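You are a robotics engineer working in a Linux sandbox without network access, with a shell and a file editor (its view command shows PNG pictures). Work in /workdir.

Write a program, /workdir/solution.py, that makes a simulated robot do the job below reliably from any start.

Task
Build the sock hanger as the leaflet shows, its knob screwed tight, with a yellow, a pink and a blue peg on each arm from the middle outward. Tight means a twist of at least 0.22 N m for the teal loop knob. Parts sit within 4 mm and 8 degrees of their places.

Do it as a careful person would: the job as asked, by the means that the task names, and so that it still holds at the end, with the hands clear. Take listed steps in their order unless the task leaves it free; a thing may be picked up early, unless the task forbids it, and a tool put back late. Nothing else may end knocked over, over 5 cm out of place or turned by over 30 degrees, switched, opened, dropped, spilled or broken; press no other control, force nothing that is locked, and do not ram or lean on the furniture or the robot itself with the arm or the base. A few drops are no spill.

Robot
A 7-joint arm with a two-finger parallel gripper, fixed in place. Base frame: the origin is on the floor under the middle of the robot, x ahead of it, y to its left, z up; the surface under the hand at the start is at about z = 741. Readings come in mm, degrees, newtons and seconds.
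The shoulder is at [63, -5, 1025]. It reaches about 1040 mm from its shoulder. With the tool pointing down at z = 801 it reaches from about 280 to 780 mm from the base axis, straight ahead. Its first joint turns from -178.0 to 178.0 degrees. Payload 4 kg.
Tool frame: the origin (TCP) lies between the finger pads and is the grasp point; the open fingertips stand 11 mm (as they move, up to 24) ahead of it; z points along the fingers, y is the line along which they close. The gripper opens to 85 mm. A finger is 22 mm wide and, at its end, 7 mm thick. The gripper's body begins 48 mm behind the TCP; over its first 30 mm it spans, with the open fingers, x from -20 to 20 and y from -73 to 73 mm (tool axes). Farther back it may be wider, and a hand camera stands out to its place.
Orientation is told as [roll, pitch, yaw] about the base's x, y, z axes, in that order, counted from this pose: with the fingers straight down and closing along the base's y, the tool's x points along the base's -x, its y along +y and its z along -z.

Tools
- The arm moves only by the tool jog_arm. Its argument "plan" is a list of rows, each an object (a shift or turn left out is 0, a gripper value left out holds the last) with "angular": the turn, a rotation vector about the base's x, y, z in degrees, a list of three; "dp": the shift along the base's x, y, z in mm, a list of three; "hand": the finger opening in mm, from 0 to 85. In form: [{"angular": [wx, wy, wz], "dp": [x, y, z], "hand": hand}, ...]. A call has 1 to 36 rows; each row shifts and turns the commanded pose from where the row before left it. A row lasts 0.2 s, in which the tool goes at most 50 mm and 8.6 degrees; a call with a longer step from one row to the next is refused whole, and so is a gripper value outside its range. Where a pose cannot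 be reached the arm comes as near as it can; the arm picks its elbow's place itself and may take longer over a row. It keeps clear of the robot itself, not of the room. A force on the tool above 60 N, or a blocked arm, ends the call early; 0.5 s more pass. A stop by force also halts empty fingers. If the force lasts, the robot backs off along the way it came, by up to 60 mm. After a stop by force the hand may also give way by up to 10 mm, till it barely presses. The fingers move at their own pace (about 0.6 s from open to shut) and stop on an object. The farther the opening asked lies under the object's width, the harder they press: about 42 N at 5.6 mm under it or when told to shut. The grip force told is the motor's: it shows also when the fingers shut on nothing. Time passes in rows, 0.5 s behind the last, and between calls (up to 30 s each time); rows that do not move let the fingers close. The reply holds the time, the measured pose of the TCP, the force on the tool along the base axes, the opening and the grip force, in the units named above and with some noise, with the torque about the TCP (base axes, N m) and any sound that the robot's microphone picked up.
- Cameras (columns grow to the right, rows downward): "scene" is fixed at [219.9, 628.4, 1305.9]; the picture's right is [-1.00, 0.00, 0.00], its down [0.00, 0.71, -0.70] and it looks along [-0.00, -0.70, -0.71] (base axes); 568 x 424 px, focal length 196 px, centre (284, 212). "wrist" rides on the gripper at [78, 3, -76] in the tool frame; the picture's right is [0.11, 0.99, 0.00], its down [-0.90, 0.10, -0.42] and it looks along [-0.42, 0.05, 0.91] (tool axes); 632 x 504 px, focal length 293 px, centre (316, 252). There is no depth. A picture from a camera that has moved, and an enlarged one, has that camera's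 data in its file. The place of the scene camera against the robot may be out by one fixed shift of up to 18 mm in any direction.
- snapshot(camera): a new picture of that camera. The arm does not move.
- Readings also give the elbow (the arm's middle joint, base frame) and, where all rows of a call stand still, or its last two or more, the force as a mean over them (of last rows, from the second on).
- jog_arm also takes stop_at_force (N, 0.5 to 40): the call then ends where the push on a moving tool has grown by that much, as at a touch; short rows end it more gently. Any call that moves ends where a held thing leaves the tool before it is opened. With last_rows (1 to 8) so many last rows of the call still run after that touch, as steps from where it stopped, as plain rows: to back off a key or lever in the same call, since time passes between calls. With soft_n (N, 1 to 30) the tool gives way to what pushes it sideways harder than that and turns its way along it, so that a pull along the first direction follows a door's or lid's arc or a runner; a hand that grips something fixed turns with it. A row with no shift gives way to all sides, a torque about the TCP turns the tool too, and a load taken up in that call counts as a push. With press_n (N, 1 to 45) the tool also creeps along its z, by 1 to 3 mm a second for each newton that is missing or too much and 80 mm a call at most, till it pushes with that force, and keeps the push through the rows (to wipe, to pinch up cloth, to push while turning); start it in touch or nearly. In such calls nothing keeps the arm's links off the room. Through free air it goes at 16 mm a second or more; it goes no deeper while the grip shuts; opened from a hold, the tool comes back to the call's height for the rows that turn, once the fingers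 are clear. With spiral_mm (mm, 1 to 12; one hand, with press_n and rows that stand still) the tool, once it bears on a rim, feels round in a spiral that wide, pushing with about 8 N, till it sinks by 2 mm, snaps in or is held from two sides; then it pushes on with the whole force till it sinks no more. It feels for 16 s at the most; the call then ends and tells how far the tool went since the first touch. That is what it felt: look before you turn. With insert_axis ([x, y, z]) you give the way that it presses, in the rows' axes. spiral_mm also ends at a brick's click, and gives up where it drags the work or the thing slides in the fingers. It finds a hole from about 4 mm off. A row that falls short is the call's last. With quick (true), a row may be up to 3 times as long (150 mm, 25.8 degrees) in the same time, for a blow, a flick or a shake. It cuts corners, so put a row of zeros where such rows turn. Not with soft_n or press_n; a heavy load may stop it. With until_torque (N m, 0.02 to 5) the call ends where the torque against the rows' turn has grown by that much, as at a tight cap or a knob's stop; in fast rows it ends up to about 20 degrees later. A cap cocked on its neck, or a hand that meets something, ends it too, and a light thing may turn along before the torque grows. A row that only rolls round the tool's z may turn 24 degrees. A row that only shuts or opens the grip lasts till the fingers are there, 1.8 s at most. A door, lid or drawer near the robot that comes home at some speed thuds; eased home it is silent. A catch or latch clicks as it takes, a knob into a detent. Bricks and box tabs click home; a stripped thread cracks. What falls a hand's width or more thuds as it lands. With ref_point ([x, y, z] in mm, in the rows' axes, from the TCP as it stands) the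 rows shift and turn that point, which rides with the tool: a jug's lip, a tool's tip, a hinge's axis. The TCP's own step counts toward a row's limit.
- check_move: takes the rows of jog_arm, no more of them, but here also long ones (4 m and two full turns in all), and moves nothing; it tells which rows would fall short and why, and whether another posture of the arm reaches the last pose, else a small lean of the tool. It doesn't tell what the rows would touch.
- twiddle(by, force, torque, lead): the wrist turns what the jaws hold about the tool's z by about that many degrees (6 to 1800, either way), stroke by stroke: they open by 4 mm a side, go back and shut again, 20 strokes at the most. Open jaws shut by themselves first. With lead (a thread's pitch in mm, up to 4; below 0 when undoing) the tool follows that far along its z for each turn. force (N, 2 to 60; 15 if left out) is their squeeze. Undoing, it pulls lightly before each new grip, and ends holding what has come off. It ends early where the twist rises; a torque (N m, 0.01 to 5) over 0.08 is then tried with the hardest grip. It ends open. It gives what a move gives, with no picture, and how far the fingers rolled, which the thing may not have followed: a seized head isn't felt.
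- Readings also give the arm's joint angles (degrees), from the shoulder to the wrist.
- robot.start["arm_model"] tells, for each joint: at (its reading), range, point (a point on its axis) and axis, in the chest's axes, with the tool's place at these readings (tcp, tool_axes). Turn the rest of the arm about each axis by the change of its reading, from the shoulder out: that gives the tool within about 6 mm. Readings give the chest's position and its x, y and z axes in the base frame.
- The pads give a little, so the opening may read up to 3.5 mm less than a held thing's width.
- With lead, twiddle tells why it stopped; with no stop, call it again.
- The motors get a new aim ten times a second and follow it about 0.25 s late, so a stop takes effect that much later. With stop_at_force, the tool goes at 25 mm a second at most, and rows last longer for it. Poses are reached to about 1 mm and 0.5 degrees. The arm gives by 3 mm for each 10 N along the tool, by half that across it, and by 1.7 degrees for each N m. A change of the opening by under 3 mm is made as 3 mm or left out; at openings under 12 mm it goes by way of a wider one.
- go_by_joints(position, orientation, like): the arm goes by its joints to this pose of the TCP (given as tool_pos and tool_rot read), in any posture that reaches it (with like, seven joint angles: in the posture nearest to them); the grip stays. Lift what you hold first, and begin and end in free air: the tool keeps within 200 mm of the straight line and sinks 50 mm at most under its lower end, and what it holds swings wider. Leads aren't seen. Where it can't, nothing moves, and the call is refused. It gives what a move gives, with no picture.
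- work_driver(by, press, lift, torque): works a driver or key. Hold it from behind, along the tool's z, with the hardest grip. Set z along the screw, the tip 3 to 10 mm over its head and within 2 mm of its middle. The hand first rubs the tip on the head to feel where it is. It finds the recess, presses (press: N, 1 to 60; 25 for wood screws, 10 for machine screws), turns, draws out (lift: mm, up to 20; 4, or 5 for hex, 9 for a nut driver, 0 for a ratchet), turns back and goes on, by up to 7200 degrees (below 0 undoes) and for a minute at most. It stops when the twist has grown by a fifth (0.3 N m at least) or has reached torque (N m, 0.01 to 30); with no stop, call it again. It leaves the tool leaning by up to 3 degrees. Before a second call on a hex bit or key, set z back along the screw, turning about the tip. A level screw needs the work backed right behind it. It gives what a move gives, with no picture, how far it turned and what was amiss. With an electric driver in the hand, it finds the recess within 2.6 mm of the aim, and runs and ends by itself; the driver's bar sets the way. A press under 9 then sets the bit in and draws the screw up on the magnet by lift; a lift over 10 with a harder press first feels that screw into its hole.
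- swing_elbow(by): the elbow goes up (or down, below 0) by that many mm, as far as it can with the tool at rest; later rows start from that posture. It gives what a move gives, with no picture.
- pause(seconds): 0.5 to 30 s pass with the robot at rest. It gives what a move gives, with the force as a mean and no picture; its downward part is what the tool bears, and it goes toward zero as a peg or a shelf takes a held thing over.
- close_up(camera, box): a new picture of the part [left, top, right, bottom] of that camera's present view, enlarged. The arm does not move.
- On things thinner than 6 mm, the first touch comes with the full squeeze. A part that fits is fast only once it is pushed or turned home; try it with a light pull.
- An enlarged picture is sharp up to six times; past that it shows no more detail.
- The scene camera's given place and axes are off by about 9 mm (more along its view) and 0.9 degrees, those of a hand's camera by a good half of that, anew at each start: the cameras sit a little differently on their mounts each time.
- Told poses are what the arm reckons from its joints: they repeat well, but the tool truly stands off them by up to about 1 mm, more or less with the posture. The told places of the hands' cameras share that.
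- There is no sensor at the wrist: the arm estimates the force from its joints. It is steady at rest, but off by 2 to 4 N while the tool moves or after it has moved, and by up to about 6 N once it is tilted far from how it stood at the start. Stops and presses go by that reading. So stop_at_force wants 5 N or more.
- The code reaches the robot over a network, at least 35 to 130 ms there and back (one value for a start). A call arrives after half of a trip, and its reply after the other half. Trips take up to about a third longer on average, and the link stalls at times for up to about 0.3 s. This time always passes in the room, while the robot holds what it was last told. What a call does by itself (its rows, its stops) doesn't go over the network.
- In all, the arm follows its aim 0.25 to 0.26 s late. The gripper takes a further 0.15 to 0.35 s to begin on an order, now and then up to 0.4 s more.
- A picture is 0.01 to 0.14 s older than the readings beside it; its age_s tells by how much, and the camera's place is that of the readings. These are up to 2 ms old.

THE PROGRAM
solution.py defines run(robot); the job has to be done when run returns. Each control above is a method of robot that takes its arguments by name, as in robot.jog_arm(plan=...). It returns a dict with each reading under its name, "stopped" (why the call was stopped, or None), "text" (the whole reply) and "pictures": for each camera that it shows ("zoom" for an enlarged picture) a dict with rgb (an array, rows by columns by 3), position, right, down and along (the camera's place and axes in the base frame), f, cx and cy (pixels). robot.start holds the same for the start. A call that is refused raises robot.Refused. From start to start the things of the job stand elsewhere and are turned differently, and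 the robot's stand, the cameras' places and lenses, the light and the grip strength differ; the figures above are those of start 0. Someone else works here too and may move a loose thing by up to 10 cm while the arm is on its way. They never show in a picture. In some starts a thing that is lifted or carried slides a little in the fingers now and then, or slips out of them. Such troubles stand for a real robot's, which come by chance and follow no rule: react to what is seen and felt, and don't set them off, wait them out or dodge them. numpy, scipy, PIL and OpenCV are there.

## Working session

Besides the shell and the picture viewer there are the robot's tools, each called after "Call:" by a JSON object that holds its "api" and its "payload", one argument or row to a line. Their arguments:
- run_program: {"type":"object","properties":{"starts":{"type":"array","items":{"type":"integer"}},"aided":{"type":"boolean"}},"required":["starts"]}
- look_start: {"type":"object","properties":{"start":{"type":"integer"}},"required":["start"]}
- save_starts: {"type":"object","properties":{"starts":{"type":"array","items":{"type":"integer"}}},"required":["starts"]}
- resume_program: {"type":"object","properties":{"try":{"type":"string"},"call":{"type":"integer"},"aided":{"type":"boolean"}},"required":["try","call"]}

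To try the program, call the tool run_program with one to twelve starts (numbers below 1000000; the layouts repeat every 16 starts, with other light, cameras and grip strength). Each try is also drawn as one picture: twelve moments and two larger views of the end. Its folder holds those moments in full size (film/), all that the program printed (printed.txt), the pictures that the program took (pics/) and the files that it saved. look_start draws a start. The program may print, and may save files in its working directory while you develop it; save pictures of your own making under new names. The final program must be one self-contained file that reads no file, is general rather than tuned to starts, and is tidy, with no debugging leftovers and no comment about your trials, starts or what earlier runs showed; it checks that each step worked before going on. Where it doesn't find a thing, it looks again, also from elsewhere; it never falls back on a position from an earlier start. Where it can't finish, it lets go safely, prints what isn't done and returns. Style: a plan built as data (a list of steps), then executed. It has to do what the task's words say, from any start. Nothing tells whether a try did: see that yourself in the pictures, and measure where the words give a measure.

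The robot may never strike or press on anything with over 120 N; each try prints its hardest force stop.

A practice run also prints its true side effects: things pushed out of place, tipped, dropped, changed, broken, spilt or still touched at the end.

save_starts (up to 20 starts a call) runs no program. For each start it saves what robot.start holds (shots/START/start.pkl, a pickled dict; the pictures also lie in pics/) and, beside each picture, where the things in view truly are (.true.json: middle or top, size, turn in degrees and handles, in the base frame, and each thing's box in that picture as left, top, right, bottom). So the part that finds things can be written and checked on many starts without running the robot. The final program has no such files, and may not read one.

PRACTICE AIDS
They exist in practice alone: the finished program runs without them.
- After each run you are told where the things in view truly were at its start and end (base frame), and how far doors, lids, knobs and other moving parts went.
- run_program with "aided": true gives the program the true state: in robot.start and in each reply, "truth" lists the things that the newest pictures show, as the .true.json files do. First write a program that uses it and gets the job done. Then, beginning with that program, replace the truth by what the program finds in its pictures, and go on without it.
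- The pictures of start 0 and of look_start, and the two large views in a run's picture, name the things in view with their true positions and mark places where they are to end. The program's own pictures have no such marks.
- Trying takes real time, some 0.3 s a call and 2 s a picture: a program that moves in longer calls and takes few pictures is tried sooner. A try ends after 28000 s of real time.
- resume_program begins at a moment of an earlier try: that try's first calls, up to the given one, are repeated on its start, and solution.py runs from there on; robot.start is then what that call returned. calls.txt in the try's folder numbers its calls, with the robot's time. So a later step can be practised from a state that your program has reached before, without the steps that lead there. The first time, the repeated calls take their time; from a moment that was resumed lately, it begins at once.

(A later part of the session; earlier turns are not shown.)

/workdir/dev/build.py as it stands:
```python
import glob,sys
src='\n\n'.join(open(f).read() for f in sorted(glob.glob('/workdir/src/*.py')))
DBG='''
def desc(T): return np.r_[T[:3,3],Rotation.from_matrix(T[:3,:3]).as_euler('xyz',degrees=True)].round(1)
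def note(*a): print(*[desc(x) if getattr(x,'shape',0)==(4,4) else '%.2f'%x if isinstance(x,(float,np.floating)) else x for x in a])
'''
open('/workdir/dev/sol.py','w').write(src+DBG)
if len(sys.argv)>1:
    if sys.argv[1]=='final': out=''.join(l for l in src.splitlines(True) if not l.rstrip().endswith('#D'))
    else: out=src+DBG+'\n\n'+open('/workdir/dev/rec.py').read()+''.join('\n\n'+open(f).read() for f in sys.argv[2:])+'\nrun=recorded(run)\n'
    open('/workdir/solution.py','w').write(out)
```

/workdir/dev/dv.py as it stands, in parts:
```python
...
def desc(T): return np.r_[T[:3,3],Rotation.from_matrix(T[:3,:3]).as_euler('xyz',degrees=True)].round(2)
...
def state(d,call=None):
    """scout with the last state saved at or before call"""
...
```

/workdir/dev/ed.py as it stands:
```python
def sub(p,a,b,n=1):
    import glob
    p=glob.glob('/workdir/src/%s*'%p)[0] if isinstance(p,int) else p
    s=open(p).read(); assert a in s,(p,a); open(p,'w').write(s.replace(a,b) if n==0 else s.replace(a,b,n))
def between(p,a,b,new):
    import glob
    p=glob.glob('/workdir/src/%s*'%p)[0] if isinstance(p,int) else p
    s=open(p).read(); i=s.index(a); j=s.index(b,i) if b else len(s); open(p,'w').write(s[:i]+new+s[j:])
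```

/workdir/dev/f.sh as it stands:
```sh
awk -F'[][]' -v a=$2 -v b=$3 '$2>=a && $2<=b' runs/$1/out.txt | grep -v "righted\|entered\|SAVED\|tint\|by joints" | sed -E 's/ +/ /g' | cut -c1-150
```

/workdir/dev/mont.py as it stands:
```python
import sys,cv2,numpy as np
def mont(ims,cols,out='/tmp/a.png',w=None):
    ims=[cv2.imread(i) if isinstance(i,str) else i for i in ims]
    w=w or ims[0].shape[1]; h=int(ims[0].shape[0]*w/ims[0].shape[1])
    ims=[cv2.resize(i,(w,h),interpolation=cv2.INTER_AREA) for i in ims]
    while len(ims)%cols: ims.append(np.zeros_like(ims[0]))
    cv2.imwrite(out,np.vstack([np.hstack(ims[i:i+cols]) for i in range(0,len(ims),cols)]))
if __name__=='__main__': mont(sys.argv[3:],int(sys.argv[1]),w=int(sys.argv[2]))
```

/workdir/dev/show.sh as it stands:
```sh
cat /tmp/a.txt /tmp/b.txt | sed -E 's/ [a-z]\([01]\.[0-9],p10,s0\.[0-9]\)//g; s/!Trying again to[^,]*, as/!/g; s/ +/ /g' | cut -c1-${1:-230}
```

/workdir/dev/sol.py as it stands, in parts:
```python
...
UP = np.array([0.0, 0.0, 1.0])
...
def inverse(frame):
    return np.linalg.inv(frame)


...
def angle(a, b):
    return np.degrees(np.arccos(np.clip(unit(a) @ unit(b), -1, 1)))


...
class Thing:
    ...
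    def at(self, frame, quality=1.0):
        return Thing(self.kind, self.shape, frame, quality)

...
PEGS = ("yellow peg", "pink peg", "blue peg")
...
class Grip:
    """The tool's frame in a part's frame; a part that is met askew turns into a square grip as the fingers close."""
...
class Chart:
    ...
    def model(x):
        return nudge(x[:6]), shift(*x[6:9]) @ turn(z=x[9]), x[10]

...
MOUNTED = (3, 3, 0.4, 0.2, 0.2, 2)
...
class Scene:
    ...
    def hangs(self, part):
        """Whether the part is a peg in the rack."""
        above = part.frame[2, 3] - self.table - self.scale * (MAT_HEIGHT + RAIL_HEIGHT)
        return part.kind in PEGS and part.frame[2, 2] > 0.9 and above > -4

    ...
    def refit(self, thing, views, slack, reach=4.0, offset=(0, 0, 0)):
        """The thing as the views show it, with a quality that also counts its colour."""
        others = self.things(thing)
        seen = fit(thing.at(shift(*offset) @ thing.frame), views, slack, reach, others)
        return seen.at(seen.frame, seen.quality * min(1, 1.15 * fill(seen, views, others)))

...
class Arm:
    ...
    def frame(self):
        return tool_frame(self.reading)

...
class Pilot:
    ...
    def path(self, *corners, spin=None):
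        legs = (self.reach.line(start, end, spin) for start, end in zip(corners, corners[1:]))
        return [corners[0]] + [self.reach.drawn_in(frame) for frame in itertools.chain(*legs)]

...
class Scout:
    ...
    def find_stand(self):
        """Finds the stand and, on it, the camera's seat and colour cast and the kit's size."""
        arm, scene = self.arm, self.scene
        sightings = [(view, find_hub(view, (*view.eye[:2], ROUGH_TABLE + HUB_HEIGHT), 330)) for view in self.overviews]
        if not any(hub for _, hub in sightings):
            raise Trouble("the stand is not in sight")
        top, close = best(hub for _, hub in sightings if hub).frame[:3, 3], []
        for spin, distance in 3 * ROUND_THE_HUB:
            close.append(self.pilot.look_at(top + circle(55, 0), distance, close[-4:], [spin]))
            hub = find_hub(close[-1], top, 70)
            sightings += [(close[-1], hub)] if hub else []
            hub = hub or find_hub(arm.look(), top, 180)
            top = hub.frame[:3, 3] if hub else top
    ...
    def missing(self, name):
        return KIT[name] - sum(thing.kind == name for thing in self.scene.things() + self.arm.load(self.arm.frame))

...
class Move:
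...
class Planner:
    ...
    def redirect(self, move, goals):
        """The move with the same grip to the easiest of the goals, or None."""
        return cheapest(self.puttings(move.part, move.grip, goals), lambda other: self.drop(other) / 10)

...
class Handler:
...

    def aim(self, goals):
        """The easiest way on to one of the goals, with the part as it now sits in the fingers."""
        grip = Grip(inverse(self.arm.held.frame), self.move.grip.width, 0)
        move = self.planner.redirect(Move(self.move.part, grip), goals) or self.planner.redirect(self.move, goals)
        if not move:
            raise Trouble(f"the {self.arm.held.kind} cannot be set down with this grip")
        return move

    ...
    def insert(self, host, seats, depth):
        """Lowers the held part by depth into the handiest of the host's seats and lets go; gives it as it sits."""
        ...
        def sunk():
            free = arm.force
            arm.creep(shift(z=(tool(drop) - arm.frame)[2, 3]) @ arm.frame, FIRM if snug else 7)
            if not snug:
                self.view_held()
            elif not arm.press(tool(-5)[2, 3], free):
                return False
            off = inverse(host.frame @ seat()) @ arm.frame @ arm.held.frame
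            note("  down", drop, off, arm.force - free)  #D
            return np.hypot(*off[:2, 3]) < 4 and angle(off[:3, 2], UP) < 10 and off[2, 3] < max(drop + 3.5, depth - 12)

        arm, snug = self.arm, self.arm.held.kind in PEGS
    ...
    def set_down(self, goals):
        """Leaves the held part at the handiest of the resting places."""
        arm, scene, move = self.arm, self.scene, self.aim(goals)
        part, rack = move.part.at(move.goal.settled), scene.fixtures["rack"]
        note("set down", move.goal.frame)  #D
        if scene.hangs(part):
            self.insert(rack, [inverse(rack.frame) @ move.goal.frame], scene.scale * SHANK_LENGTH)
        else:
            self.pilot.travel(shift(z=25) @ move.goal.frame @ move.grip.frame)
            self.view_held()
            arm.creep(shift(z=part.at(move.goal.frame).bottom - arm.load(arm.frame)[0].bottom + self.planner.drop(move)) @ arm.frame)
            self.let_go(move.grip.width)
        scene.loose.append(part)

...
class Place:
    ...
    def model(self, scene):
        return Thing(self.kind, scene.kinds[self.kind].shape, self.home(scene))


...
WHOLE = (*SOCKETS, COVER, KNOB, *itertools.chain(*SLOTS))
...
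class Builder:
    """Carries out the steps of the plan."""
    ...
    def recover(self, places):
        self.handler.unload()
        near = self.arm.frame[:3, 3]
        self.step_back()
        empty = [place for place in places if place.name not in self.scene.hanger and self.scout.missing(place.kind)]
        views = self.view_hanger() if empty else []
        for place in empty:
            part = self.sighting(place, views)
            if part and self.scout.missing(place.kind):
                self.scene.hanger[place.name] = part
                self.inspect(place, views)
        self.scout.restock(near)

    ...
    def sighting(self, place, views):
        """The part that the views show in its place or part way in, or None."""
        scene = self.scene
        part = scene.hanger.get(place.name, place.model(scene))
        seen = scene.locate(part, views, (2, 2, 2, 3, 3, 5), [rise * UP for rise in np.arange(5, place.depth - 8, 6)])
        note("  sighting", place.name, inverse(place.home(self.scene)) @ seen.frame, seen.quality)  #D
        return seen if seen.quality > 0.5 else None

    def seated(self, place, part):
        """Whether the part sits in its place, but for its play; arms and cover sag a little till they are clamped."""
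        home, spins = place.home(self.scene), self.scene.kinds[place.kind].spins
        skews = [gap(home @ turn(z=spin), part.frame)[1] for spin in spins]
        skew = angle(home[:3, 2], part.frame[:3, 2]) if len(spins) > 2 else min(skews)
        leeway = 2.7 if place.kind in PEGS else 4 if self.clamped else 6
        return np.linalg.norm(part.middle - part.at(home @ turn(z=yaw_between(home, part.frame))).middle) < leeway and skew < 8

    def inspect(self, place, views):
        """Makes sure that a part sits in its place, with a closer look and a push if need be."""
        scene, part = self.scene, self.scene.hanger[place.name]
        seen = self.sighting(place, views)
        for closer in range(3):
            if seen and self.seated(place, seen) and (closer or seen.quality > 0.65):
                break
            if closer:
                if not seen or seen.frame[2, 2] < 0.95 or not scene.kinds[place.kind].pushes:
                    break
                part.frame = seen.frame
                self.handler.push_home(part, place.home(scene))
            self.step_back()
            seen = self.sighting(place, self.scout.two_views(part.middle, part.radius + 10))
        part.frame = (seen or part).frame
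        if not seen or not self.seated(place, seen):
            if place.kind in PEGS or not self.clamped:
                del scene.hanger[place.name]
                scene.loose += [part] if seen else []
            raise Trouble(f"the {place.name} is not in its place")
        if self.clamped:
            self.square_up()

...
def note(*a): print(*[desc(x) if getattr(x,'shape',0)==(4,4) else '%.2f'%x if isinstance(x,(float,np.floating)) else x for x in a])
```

```bash
cd /workdir && cat > /tmp/e.py <<'EOF'
import sys; sys.path.insert(0,'dev')
from ed import *
sub(80,'''        """The part that the views show in its place or part way in, or None."""
        scene = self.scene
        part = scene.hanger.get(place.name, place.model(scene))
''','''        """The part that the views show in its place or part way in, or None; a peg's arm is measured along with it."""
        scene, host = self.scene, self.scene.hanger[place.host]
        if place.kind in PEGS:
            swung = scene.refit(host, views, MOUNTED)
            note("  its arm", inverse(host.frame) @ swung.frame, swung.quality)  #D
            host.frame = swung.frame if swung.quality > 0.6 else host.frame
        part = scene.hanger.get(place.name, place.model(scene))
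''')
sub(80,'''            if place.kind in PEGS or not self.clamped:
''','''            if not self.clamped or (place.kind in PEGS and not seen):
''')
EOF
python3 /tmp/e.py; cat > dev/t83.py <<'EOF'
from dv import *
S=state('031_start88',604); sc=S.scene
B=Builder.__new__(Builder); B.scene=sc; B.clamped=True; B.arm=S.arm
sol.note=lambda *a: print(*[desc(x) if getattr(x,'shape',0)==(4,4) else x for x in a])
place=[p for p in WHOLE if p.name=='pink peg on arm 3'][0]
print(list(sc.hanger))
print([i for i in S.L.pics if 600<i<660])
sc.hanger[place.name]=place.model(sc)
for calls in ((604,),(610,612),(630,632),(651,653)):
    vs=[S.v(i) for i in calls]
    seen=B.sighting(place,vs); print(calls,B.seated(place,seen))
EOF
python3 dev/t83.py
```

```text
['stand', 'foot', 'arm 1', 'arm 2', 'arm 3', 'arm 4', 'cover', 'knob', 'yellow peg on arm 1', 'yellow peg on arm 2', 'yellow peg on arm 3', 'yellow peg on arm 4', 'pink peg on arm 1', 'pink peg on arm 2']
[604, 607, 609, 612, 616, 627, 629, 632, 636, 648, 650, 653, 656, 659]
  its arm [ 0.88  0.89 -1.04 -0.1   0.04 -2.31] 0.8971253
  sighting pink peg on arm 3 [ 0.16  0.7   2.63  1.19 -0.18  1.58] 0.9824938
(604,) FalseTraceback (most recent call last):
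  File "/workdir/dev/t83.py", line 10, in <module>
    vs=[S.v(i) for i in calls]
        ~~~^^^
  File "/workdir/dev/dv.py", line 101, in <lambda>
    S=Scout(Pilot(arm,sc)); S.L=L; S.v=lambda i:L.view(i,arm.fix,arm.balance); return S
                                                ~~~~~~^^^^^^^^^^^^^^^^^^^^^^^
  File "/workdir/dev/dv.py", line 67, in view
    v=View(s.pic(i),fix,bal); r=s.reading(i); v.tool=toolof(r); v.blockers=[Thing('fingers',finger_shape(round(r['opening'])),v.tool)]; return v
           ~~~~~^^^
  File "/workdir/dev/dv.py", line 62, in pic
    p=dict(list(s.L[i][2]['pictures'].values())[0]); p['rgb']=cv2.imread(s.files[i])[:,:,::-1].copy(); return p
           ~~~~~~~~~~~~~~~~~~~~~~~~~~~~~~~~~~~~^^^
IndexError: list index out of range
```

```bash
cd /workdir && grep -n "Trying\|take arm" runs/031_start95/out.txt | sed -E 's/ +/ /g' | cut -c1-200; sh dev/f.sh 031_start95 100 260 | head -90
```

```text
21:[57] take arm [481.6 569.9 775.7 -0.8 0.1 -11.2] grip [ 11.4 0. 26.8 180. 12. 180. ] 25.51 0.07 10
37:[85] take arm [463.7 515.6 775.1 -6.3 -0.1 -4.4] grip [ 14. 0. 25. 180. 0. 180.] 25.51 0.00 10
42:[98] Trying again to set the four arms into the hub, as the arm slipped out of the fingers.
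52:[122] take arm [410.5 311.2 752.3 -90. 0.2 -16.1] grip [ 32. -18. 5.8 90. 0. 180. ] 11.59 1.53 10
68:[150] take arm [472.8 631.3 776. -0.2 0.1 -11.6] grip [ 52.8 0. 22.6 180. 35. 180. ] 25.51 1.60 10
124:[253] Trying again to set the four arms into the hub, as the arm 2 is not in its place.
132:[266] take arm [492.7 694. 772.2 1.1 2.1 -20.1] grip [ 60.7 -6.1 21.7 -157.8 -18.6 -7.4] 27.96 3.38 10
139:[292] take arm [490.3 583.7 776.1 -0.3 0.1 15.8] grip [ 11.4 0. 26.8 180. 12. 180. ] 25.51 0.07 10
142:[298] Trying again to set the four arms into the hub, as the arm does not lie as expected.
150:[312] take arm [ 529.8 467.2 758.1 -158.9 -5.7 -58. ] grip [ 35. -0. -13.5 0. 0. 180. ] 25.51 0.58 10
156:[325] Trying again to set the four arms into the hub, as the arm slipped out of the fingers.
163:[339] take arm [492.9 643.2 787.8 179.6 0.1 1.4] grip [ 0. 17. -24.4 0. 55. -90. ] 13.72 1.60 10
171:[369] take arm [559.3 456.3 761.9 90.1 0. 85.9] grip [ 29.3 19.8 5.8 -90. 0. -168. ] 11.59 1.60 10
186:[397] take arm [463.8 447.1 751.4 177. 0.1 -31.5] grip [ 35. -0. -13.5 0. 0. 180. ] 25.51 0.58 10
194:[424] take arm [ 548.3 387.1 750.9 178.7 0. -123. ] grip [ 0. 17. -24.4 0. 55. -90. ] 13.72 1.60 10
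202:[451] take arm [560.6 455.6 761.9 90.2 0. 85.9] grip [26.6 19.5 5.8 90. 0. 40. ] 11.59 2.37 10
212:[477] take arm [471.9 516.4 776.1 0.1 0. 14.3] grip [ 14. 0. 25. 180. 0. 180.] 25.51 0.00 10
[100] hanger [-0.3 -0.8 0. -0. -0. -0.2] 1.00
[104] sighting arm 1 [ 0.1 -0.2 1.1 -0.2 0.6 1. ] 0.00
[104] sighting arm 2 [ 0.3 -0.1 0.4 -0.1 0.3 0.3] 0.00
[104] sighting arm 3 [-0.3 -2.3 0.1 -0. -0.1 1.2] 0.00
[122] stock arm [410.5 311.2 751.6 -90. 0.2 -16.1] 0.96
[122] take arm [410.5 311.2 752.3 -90. 0.2 -16.1] grip [ 32. -18. 5.8 90. 0. 180. ] 11.59 1.53 10
[126] hanger [-0.5 -0.2 -0. 0. 0. 0.1] 1.00
[128] seen [-0.9 0.6 0.1 -0. -0. -0.1] 0.99
[133] shut 11.60 [ 0.7 0.7 -0.4 0.1 -0.3 0.2] [0.8 1.23 0.55]
[137] hanger [-0.2 -0.1 -0. 0. 0. -0.1] 1.00
[139] held [-0. 0.7 -0.2 -0.7 0.3 -0.3] 1.00 11.60 
[139] host [ 0.2 -0.2 0. -0. 0. -0.2] 0.99
[141] held [ 0.2 0.3 -0. -0.1 0. -0.1] 1.00 11.60 
[141] host [-0.1 -0.4 0. -0. 0. -0. ] 0.97
[147] held [-0.1 -0.1 -0. -0. -0. 0. ] 1.00 11.60 
[147] down 1 [-0.3 -0.2 0.1 -0. -0.2 -0.2] [ 0.64 -1.03 0.38]
[150] sighting arm 3 [ 0.3 -0.3 1.2 1.2 2.2 0.4] 1.00
[150] take arm [472.8 631.3 776. -0.2 0.1 -11.6] grip [ 52.8 0. 22.6 180. 35. 180. ] 25.51 1.60 10
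[154] hanger [-0.2 -0.2 0. -0. -0. 0.1] 0.93
[156] seen [-0.5 0.2 -0.2 0.3 -0.1 -0. ] 1.00
[161] shut 25.70 [-0.1 -0.3 -0.2 -0.2 -0.2 -0. ] [ 1.02 1.6 -0.22]
[166] hanger [-0.1 0.8 0. -0. -0. 0.1] 0.60
[168] held [-0.5 0.1 -8.6 0.3 -0.4 0.1] 0.99 25.10 
[168] host [-0.3 -0.5 -0. -0. -0. 0.7] 0.98
[170] held [ 0.2 -0. -0.1 -0.1 -0. -0. ] 0.99 25.10 
[170] host [ 0. 0. -0. -0. 0. 0.] 0.98
[176] held [-0.5 0.3 14.3 0.1 14. -0.4] 1.00 25.70 
[176] down 5 [ 4.9 -0.2 19.2 -0.1 13.8 -0.1] [-1.05 2.29 1.7 ]
[178] held [-0.1 0.3 8.8 0.3 14. -0.1] 0.52 25.70 
[181] hanger [ 0. 0. 0. 0. 0. -0.] 0.00
[185] hanger sought [ 0.4 0.5 -0. -0. 0. -0.6] 0.95
[188] held [ 0.8 -0.3 -6.8 0.1 -4.2 0.2] 1.00 25.70 
[188] host [-0.2 -0.4 -0. 0. 0. 0.6] 0.97
[190] held [-0. -0. -0. -0.1 0. 0. ] 1.00 25.70 
[190] host [-0. -0.4 -0. -0. 0. 0.2] 0.97
[194] stir 6 [-0.11 1.53 -4.25] [-2.88 1.36 4.09]
[197] held [-0.2 0.2 16.6 -0. 16.5 -0.3] 0.90 25.70 
[197] down 5 [-0.3 -0.7 22. 0.3 16.6 -0.1] [-0.57 1.97 3.68]
[199] held [-0.7 -0. 9.8 0. 12.3 -0.1] 0.99 25.70 
[202] hanger [ 0. 0. 0. 0. 0. -0.] 0.00
[206] hanger sought [ 0.4 0.7 -0. -0. 0. -0.8] 0.97
[209] held [-1.3 -0.2 -3.1 -0.1 0.4 0.2] 0.88 25.10 
[209] host [-0. -1.3 -0. -0. -0. 0.2] 0.93
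[211] held [ 0.3 -0. -0.1 -0.1 -0. -0. ] 0.96 25.10 
[211] host [ 0.3 -0.3 -0. -0. -0. 0.7] 0.87
[216] creep stop (np.float64(12.282519795557258), np.float64(0.1219863871755816)) [-0.28 0.24 1.52] [-2.2 1.2 4.2] [-2.2, 1.2, 4.2]
[217] creep stop (np.float64(10.494716939594019), np.float64(1.0440295567447968)) [-0.28 0.24 1.52] [-3.2 0.8 1.5] [-3.2, 0.8, 1.5]
[218] held [-0. 0. 0. 0. 0. 0.] 0.00 25.70 
[218] down 5 [ 0.3 -0.1 16.6 -0.3 1.4 -0.7] [-2.92 0.56 -0.02]
[220] held [ 0.4 -0.1 -3.4 -0.1 0.1 0.1] 1.00 25.70 
[223] hanger [ 0. 0. 0. -0. 0. -0.] 0.00
[227] hanger sought [-0.5 1.4 -0. -0. 0. -0.9] 0.99
[230] held [ 2.5 -0.1 -3.3 0.1 -2.6 0.2] 0.94 25.70 
[230] host [ 0. -0.2 -0. 0. -0. 0.5] 0.96
[232] held [ 0.8 0.1 0.2 -0.2 -1.4 -0.1] 1.00 25.70 
[232] host [ 0.2 -0.3 -0. -0. 0. -0. ] 0.92
[236] stir 6 [-1.33 1.01 -4.36] [-4.55 1.18 3.69]
[238] creep stop (np.float64(3.371845462768188), np.float64(0.3162277298936361)) [-0.02 -0.34 0.91] [-4.03 -0.07 6.39] [-0.9, -0.2, 3.3]
[239] held [-0. 0. -0. -0. 0. -0.] 0.00 25.70 
[239] down 5 [ 0.2 -0.7 8.5 -0.2 0.4 0.1] [-4.01 0.27 5.48]
[242] sighting arm 2 [ 0.1 4.6 -0.1 0.2 -0.1 -4.1] 0.00
[245] hanger [-0.7 0.2 -0. 0. 0. -0.6] 0.15
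[249] hanger sought [ 0. 0.1 -0. 0. -0. -0.6] 0.70
[253] sighting arm 2 [ 1.3 9.7 -2. -1.9 -0.8 -6. ] 0.02
[253] Trying again to set the four arms into the hub, as the arm 2 is not in its place.
[255] hanger [-0.3 0.6 -0. 0. -0. -0.1] 0.97
[259] sighting arm 1 [ 0.2 -0.5 0.8 -0.4 0.3 1.3] 0.00
[259] sighting arm 2 [ 0.2 -0.5 0.2 -0. 0.1 -0. ] 0.00
```

```bash
cd /workdir && cat dev/t81.py | head -40; python3 - <<'EOF'
import glob,re
import numpy as np
for f in sorted(glob.glob('/workdir/runs/0[12-9]*_start*/out.txt')):
    cur=None; seq=[]
    def flush():
        if cur and len(seq)>1: print(f.split('/')[-2],cur,seq)
    for l in open(f):
        m=re.match(r'\[(\d+)\] take (\w+)',l)
        if m: flush(); cur=(m.group(1),m.group(2), re.sub(r'\s+',' ',l.split('grip')[1])[:40] if 'grip' in l else ''); seq=[]
        m=re.match(r'\[(\d+)\]\s+down (\S+) \[(.*?)\]',l)
        if m:
            v=[float(x) for x in m.group(3).split()]; seq.append((v[2],v[3],v[4]))
        if 'Trying' in l and seq: seq.append('T:'+l.split(', as ')[1].strip()[:30])
    flush()
EOF
```

```text
import glob,re,collections,numpy as np
nums=lambda s:[float(x) for x in re.findall(r'-?\d+\.\d*',s)]
st=collections.defaultdict(list); hq=collections.defaultdict(list)
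for d in sorted(glob.glob('/workdir/runs/02[4689]_*')+glob.glob('/workdir/runs/03*_*')):
    cur=None
    for l in open(d+'/out.txt'):
        if '] take ' in l:
            kind=l.split('take ')[1].split(' [')[0]; n=nums(l); cur=dict(kind=kind,g=tuple(round(x) for x in n[6:12]),w=n[12],hosts=0,stirs=0,at=d[-11:]+l[:l.index(']')+1])
        elif cur and '  held' in l: cur['q']=nums(l)[6]
        elif cur and '  host' in l: cur['hosts']+=1
        elif cur and '  stir' in l: cur['stirs']+=1
        elif cur and '  down' in l and 'peg' not in cur['kind']: hq[cur['kind']].append((cur['q'],cur['at']))
        elif cur and ('sighting' in l or 'Trying' in l or 'set down' in l):
            if cur['hosts']:
                g=cur['g']; key=(cur['kind'],'thin' if cur['w']<15 else 'wide',round(g[0]/15)*15,g[4],abs(g[5])>90) if cur['kind']=='arm' else (cur['kind'].split()[-1],)
                st[key].append(cur)
            cur=None
for k in sorted(st,key=str): print(k,len(st[k]),'stirred',sum(c['stirs']>0 for c in st[k]),'retried',[c['at'] for c in st[k] if c['hosts']>2][:8])
for k in hq: print(k,sorted(hq[k])[:8])
020_start12 ('462', 'yellow', ' [ 0. 0. 26.5 -180. 0. -90. ] 11.35 0.00') [(1.0, 19.1, 0.1), (3.9, -0.7, -0.6), 'T:the yellow peg on arm 2 is not']
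020_start12 ('581', 'yellow', ' [ 0. 2.7 28.3 -180. -12. -90. ] 11.35 0') [(3.4, 19.5, 0.2), (7.8, -0.6, 0.4), 'T:the yellow peg on arm 4 is not', "T:the part is out of the hand's ", "T:the part is out of the hand's ", "T:the part is out of the hand's "]
020_start2 ('221', 'knob', ' [ 14.1 -3.8 24.7 -180. -53. 165. ] 31.7') [(1.2, 1.2, 3.7), 'T:the knob does not get tight.']
020_start2 ('774', 'blue', ' [ 5.2 0. 28.6 180. 24. 0. ] 23.31 1.28 ') [(0.0, 0.1, -13.1), 'T:the blue peg does not go in.', 'T:the blue peg cannot be set dow', 'T:the blue peg cannot be set dow', 'T:the blue peg cannot be set dow', 'T:the blue peg cannot be set dow']
020_start4 ('651', 'blue', ' [ 0. 0. 26.5 -180. 0. -90. ] 11.61 0.00') [(-1.6, 17.4, 0.5), 'T:the blue peg does not go in.', 'T:the arm does not get where it ', 'T:the arm does not get where it ', 'T:the arm does not get where it ']
020_start4 ('722', 'blue', ' [ 0. 0. 26.5 -180. 0. -90. ] 11.61 0.00') [(-0.9, 33.5, 0.2), 'T:the blue peg does not go in.']
020_start6 ('478', 'yellow', ' [ 5.1 0. 28.6 180. 24. 0. ] 23.80 1.28 ') [(0.2, -0.1, 0.2), (0.3, 0.1, 0.1), (0.2, 0.1, 0.3), 'T:the yellow peg does not go in.', 'T:the yellow peg cannot be set d', 'T:the yellow peg cannot be set d', 'T:the yellow peg cannot be set d', 'T:the yellow peg cannot be set d']
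021_start29 ('443', 'yellow', ' [ 0. 2.7 28.3 180. 12. 90. ] 11.28 0.07') [(0.6, -0.1, 0.0), "T:the part is out of the hand's ", "T:the part is out of the hand's ", "T:the part is out of the hand's ", "T:the part is out of the hand's ", "T:the part is out of the hand's "]
024_start42 ('304', 'knob', ' [-11.9 0. 27.2 180. 35. 180. ] 31.45 0.') [(2.5, -0.1, -0.5), 'T:the knob does not get tight.']
026_start45 ('218', 'arm', ' [102.3 -19.8 5.6 -90. 0. -12. ] 11.11 5') [(5.1, 0.6, 1.6), 'T:the arm 3 is not in its place.']
026_start46 ('254', 'knob', ' [ 2.4 -0.6 28.8 180. -12. 165. ] 31.79 ') [(3.3, 0.0, -0.3), 'T:the hand has no room over the ', 'T:the hand has no room over the ', 'T:the hand has no room over the ', 'T:the hand has no room over the ', 'T:the hand has no room over the ']
026_start47 ('152', 'arm', ' [ 77.4 0. 22.3 180. 12. 180. ] 25.54 1.') [(19.7, -0.1, 12.5), (1.2, -0.1, 0.2)]
028_start57 ('132', 'arm', ' [ 32. 0. 20.6 180. 0. 180. ] 25.13 0.53') [(1.3, 0.4, -0.2), 'T:one arm is missing.']
028_start58 ('1028', 'blue', ' [ 0. 2.7 28.3 -180. -12. -90. ] 11.13 0') [(0.2, -0.2, -0.4), 'T:one blue peg is missing.', 'T:one blue peg is missing.', 'T:one blue peg is missing.', 'T:one blue peg is missing.', 'T:one blue peg is missing.']
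029_start69 ('105', 'arm', ' [ 11.4 0. 26.9 180. 12. 180. ] 24.80 0.') [(1.0, 0.1, -0.3), 'T:one arm is missing.']
029_start71 ('196', 'arm', ' [105. -18. 5.7 90. 0. 180. ] 11.31 2.75') [(4.2, -1.0, 1.6), (2.0, -0.7, 0.1), 'T:the arm cannot be set down wit']
029_start71 ('326', 'arm', ' [102.3 -19.8 5.7 -90. 0. -12. ] 11.31 7') [(3.3, 0.0, 1.2), 'T:there is no clear way for the ']
030_start79 ('121', 'arm', ' [ 16.6 0. 26.8 180. -12. 180. ] 25.52 0') [(2.0, -0.0, 0.1), 'T:the arm 2 is not in its place.']
030_start82 ('231', 'arm', ' [ 52.2 0. 22.6 180. -35. 180. ] 24.37 1') [(1.9, -0.2, 0.1), "T:the cover is out of the hand's", "T:the cover is out of the hand's", "T:the cover is out of the hand's", "T:the cover is out of the hand's", "T:the cover is out of the hand's"]
031_start88 ('573', 'pink', ' [ 0. 0. 26.5 -180. 0. -90. ] 11.88 0.00') [(2.7, -0.1, -0.0), 'T:the pink peg on arm 3 is not i']
031_start95 ('150', 'arm', ' [ 52.8 0. 22.6 180. 35. 180. ] 25.51 1.') [(19.2, -0.1, 13.8), (22.0, 0.3, 16.6), (16.6, -0.3, 1.4), (8.5, -0.2, 0.4), 'T:the arm 2 is not in its place.']
```

```bash
cd /workdir && cat > /tmp/e.py <<'EOF'
import sys; sys.path.insert(0,'dev')
from ed import *
sub(70,'''    def aim(self, goals):
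        """The easiest way on to one of the goals, with the part as it now sits in the fingers."""
        grip = Grip(inverse(self.arm.held.frame), self.move.grip.width, 0)
        move = self.planner.redirect(Move(self.move.part, grip), goals) or self.planner.redirect(self.move, goals)
''','''    def aim(self, goals, lenient=()):
        """The easiest way on to one of the goals, with the part as it now sits in the fingers.

        Failing that, the grip counts as planned: for the lenient goals, or for all if the part has hardly tilted.
        """
        grip = Grip(inverse(self.arm.held.frame), self.move.grip.width, 0)
        tilted = angle(grip.frame[2, :3], self.move.grip.frame[2, :3]) > 8
        move = (self.planner.redirect(Move(self.move.part, grip), goals)
                or self.planner.redirect(self.move, lenient if tilted else goals))
''')
sub(70,'''        arm, scene, move = self.arm, self.scene, self.aim(goals)
''','''        arm, scene = self.arm, self.scene
        move = self.aim(goals, [goal for goal in goals if not scene.hangs(self.move.part.at(goal.settled))])
''')
sub(70,'''            return np.hypot(*off[:2, 3]) < 4 and angle(off[:3, 2], UP) < 10 and off[2, 3] < max(drop + 3.5, depth - 12)
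''','''            return (arm.held.quality > 0.3 and np.hypot(*off[:2, 3]) < 4 and angle(off[:3, 2], UP) < 10
                    and off[2, 3] < max(drop + 3.5, depth - 12))
''')
EOF
python3 /tmp/e.py; sed -i 's/(610,612),(630,632),(651,653)/(609,612),(629,632),(650,653)/' dev/t83.py; python3 dev/t83.py; python3 dev/t81.py | tail -4 | cut -c1-400
```

```text
['stand', 'foot', 'arm 1', 'arm 2', 'arm 3', 'arm 4', 'cover', 'knob', 'yellow peg on arm 1', 'yellow peg on arm 2', 'yellow peg on arm 3', 'yellow peg on arm 4', 'pink peg on arm 1', 'pink peg on arm 2']
[604, 607, 609, 612, 616, 627, 629, 632, 636, 648, 650, 653, 656, 659]
  its arm [ 0.88  0.89 -1.04 -0.1   0.04 -2.31] 0.8971253
  sighting pink peg on arm 3 [ 0.16  0.7   2.63  1.19 -0.18  1.58] 0.9824938
(604,) False
  its arm [-0.18 -0.31 -0.14  0.04 -0.11  0.08] 0.7113433
  sighting pink peg on arm 3 [ 0.12 -0.15  1.74  1.65  0.8   1.43] 0.96276593
(609, 612) True
  its arm [ 0.29  0.3  -0.07 -0.08 -0.14  0.14] 0.6719074
  sighting pink peg on arm 3 [-0.2  -0.36  1.26  0.47  1.1   1.28] 0.9661017
(629, 632) True
  its arm [ 0.04 -0.05 -0.03 -0.05 -0.06  0.11] 0.6920867
  sighting pink peg on arm 3 [-0.16 -0.33  1.2   0.63  1.01  1.26] 0.97740114
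(650, 653) True
('peg',) 810 stirred 3 retried ['024_start32[658]', '030_start75[531]', '030_start81[311]', '031_start88[663]', '031_start88[746]', '031_start88[820]', '031_start88[899]', '031_start88[976]']
arm [(0.0, '031_start95[150]'), (0.0, '031_start95[150]'), (0.35, '026_start45[218]'), (0.57, '029_start71[326]'), (0.62, '028_start57[68]'), (0.63, '029_start71[196]'), (0.64, '029_start71[196]'), (0.66, '029_start68[63]')]
cover [(0.71, '026_start48[157]'), (0.79, '028_start64[161]'), (0.79, '030_start80[168]'), (0.79, '030_start86[240]'), (0.81, '029_start70[273]'), (0.84, '026_start55[161]'), (0.85, '028_start62[183]'), (0.86, '026_start54[224]')]
knob [(0.68, '029_start56[220]'), (0.75, '028_start64[189]'), (0.78, '028_start52[237]'), (0.78, '031_start88[275]'), (0.79, '026_start48[184]'), (0.79, '028_start62[213]'), (0.79, '031_start79[240]'), (0.8, '024_start32[233]')]
```

```bash
cd /workdir && cat > /tmp/e.py <<'EOF'
import sys; sys.path.insert(0,'dev')
from ed import *
sub(80,'''swung.quality > 0.6 else''','''swung.quality > 0.5 else''')
sub(80,'''        empty = [place for place in places if place.name not in self.scene.hanger and self.scout.missing(place.kind)]
''','''        hanger = self.scene.hanger
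        empty = [place for place in places if place.host in hanger and place.name not in hanger and self.scout.missing(place.kind)]
''')
sub(80,'''                self.scene.hanger[place.name] = part
                self.inspect(place, views)
''','''                hanger[place.name] = part
                self.inspect(place, views)
''')
EOF
python3 /tmp/e.py; (python3 dev/dry2.py 0 1 0 1 2 3 4 5 6 7 >/tmp/a.txt 2>&1 & sleep 2; python3 dev/dry2.py 0 1 8 9 10 11 12 13 14 15 >/tmp/b.txt 2>&1; wait; sh dev/show.sh) | cut -c1-160; python3 dev/build.py dev; rm -rf /tmp/src_032; cp -r src /tmp/src_032
```

```text
0/0 ok 11s short 0
1/0 ok 10s short 0 k(0.6,p5,s0.0)
2/0 ok 13s short 0 a(1.3,p2.5,s0.1) a(4.0,p10,s0.0) DOWN[493 586 777 0 0 -4]
3/0 ok 11s short 0 a(0.8,p2.5,s0.0) a(0.8,p3.5,s0.0) a(3.0,p10,s0.0) b(8.3,p10,s0.0)
4/0 ok 23s short 0 DOWN[637 168 750 0 0 -5] a(0.0,p7,s0.0) a(1.4,p2.5,s0.0) DOWN[518 508 786 0 0 -5]
5/0 ok 13s short 0 DOWN[ 565 506 776 -174 90 0]
6/0 ok 16s short 0 DOWN[554 257 742 82 0 43] a(2.0,p10,s0.0) k(1.0,p7,s0.0) b(2.6,p10,s0.0)
7/0 ok 11s short 0 a(0.0,p3.5,s0.0)
8/0 ok 13s short 0 a(0.1,p2.5,s0.0) a(0.1,p2.5,s0.0) a(2.9,p10,s0.0) DOWN[459 553 787 0 0 -28]
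9/0 ok 12s short 0 a(0.0,p2.5,s0.0) a(3.0,p10,s0.0) DOWN[478 538 768 0 0 -16]
10/0 ok 34s short 0 a(0.1,p7,s0.0) a(2.9,p10,s0.0) DOWN[477 470 776 0 0 -4] k(15.0,p10,s0.7) DOWN[503 365 757 64 90 0] DOWN[549 483 766 94 90 0]
11/0 ok 17s short 0 a(3.5,p10,s0.0) DOWN[470 600 778 0 0 31] DOWN[538 578 767 131 -90 0]
12/0 ok 17s short 0 DOWN[ 547 123 762 90 60 -177] a(0.1,p7,s0.0)
13/0 ok 14s short 0 a(0.3,p2.5,s0.0) DOWN[461 544 785 0 0 7] DOWN[461 544 785 0 0 7] p(0.3,p10,s1.0)
14/0 ok 14s short 0 a(2.7,p10,s0.2) DOWN[550 559 776 0 0 176] a(3.1,p10,s0.0)
15/0 ok 12s short 0 a(3.4,p10,s0.0) DOWN[492 625 776 0 0 17]
```

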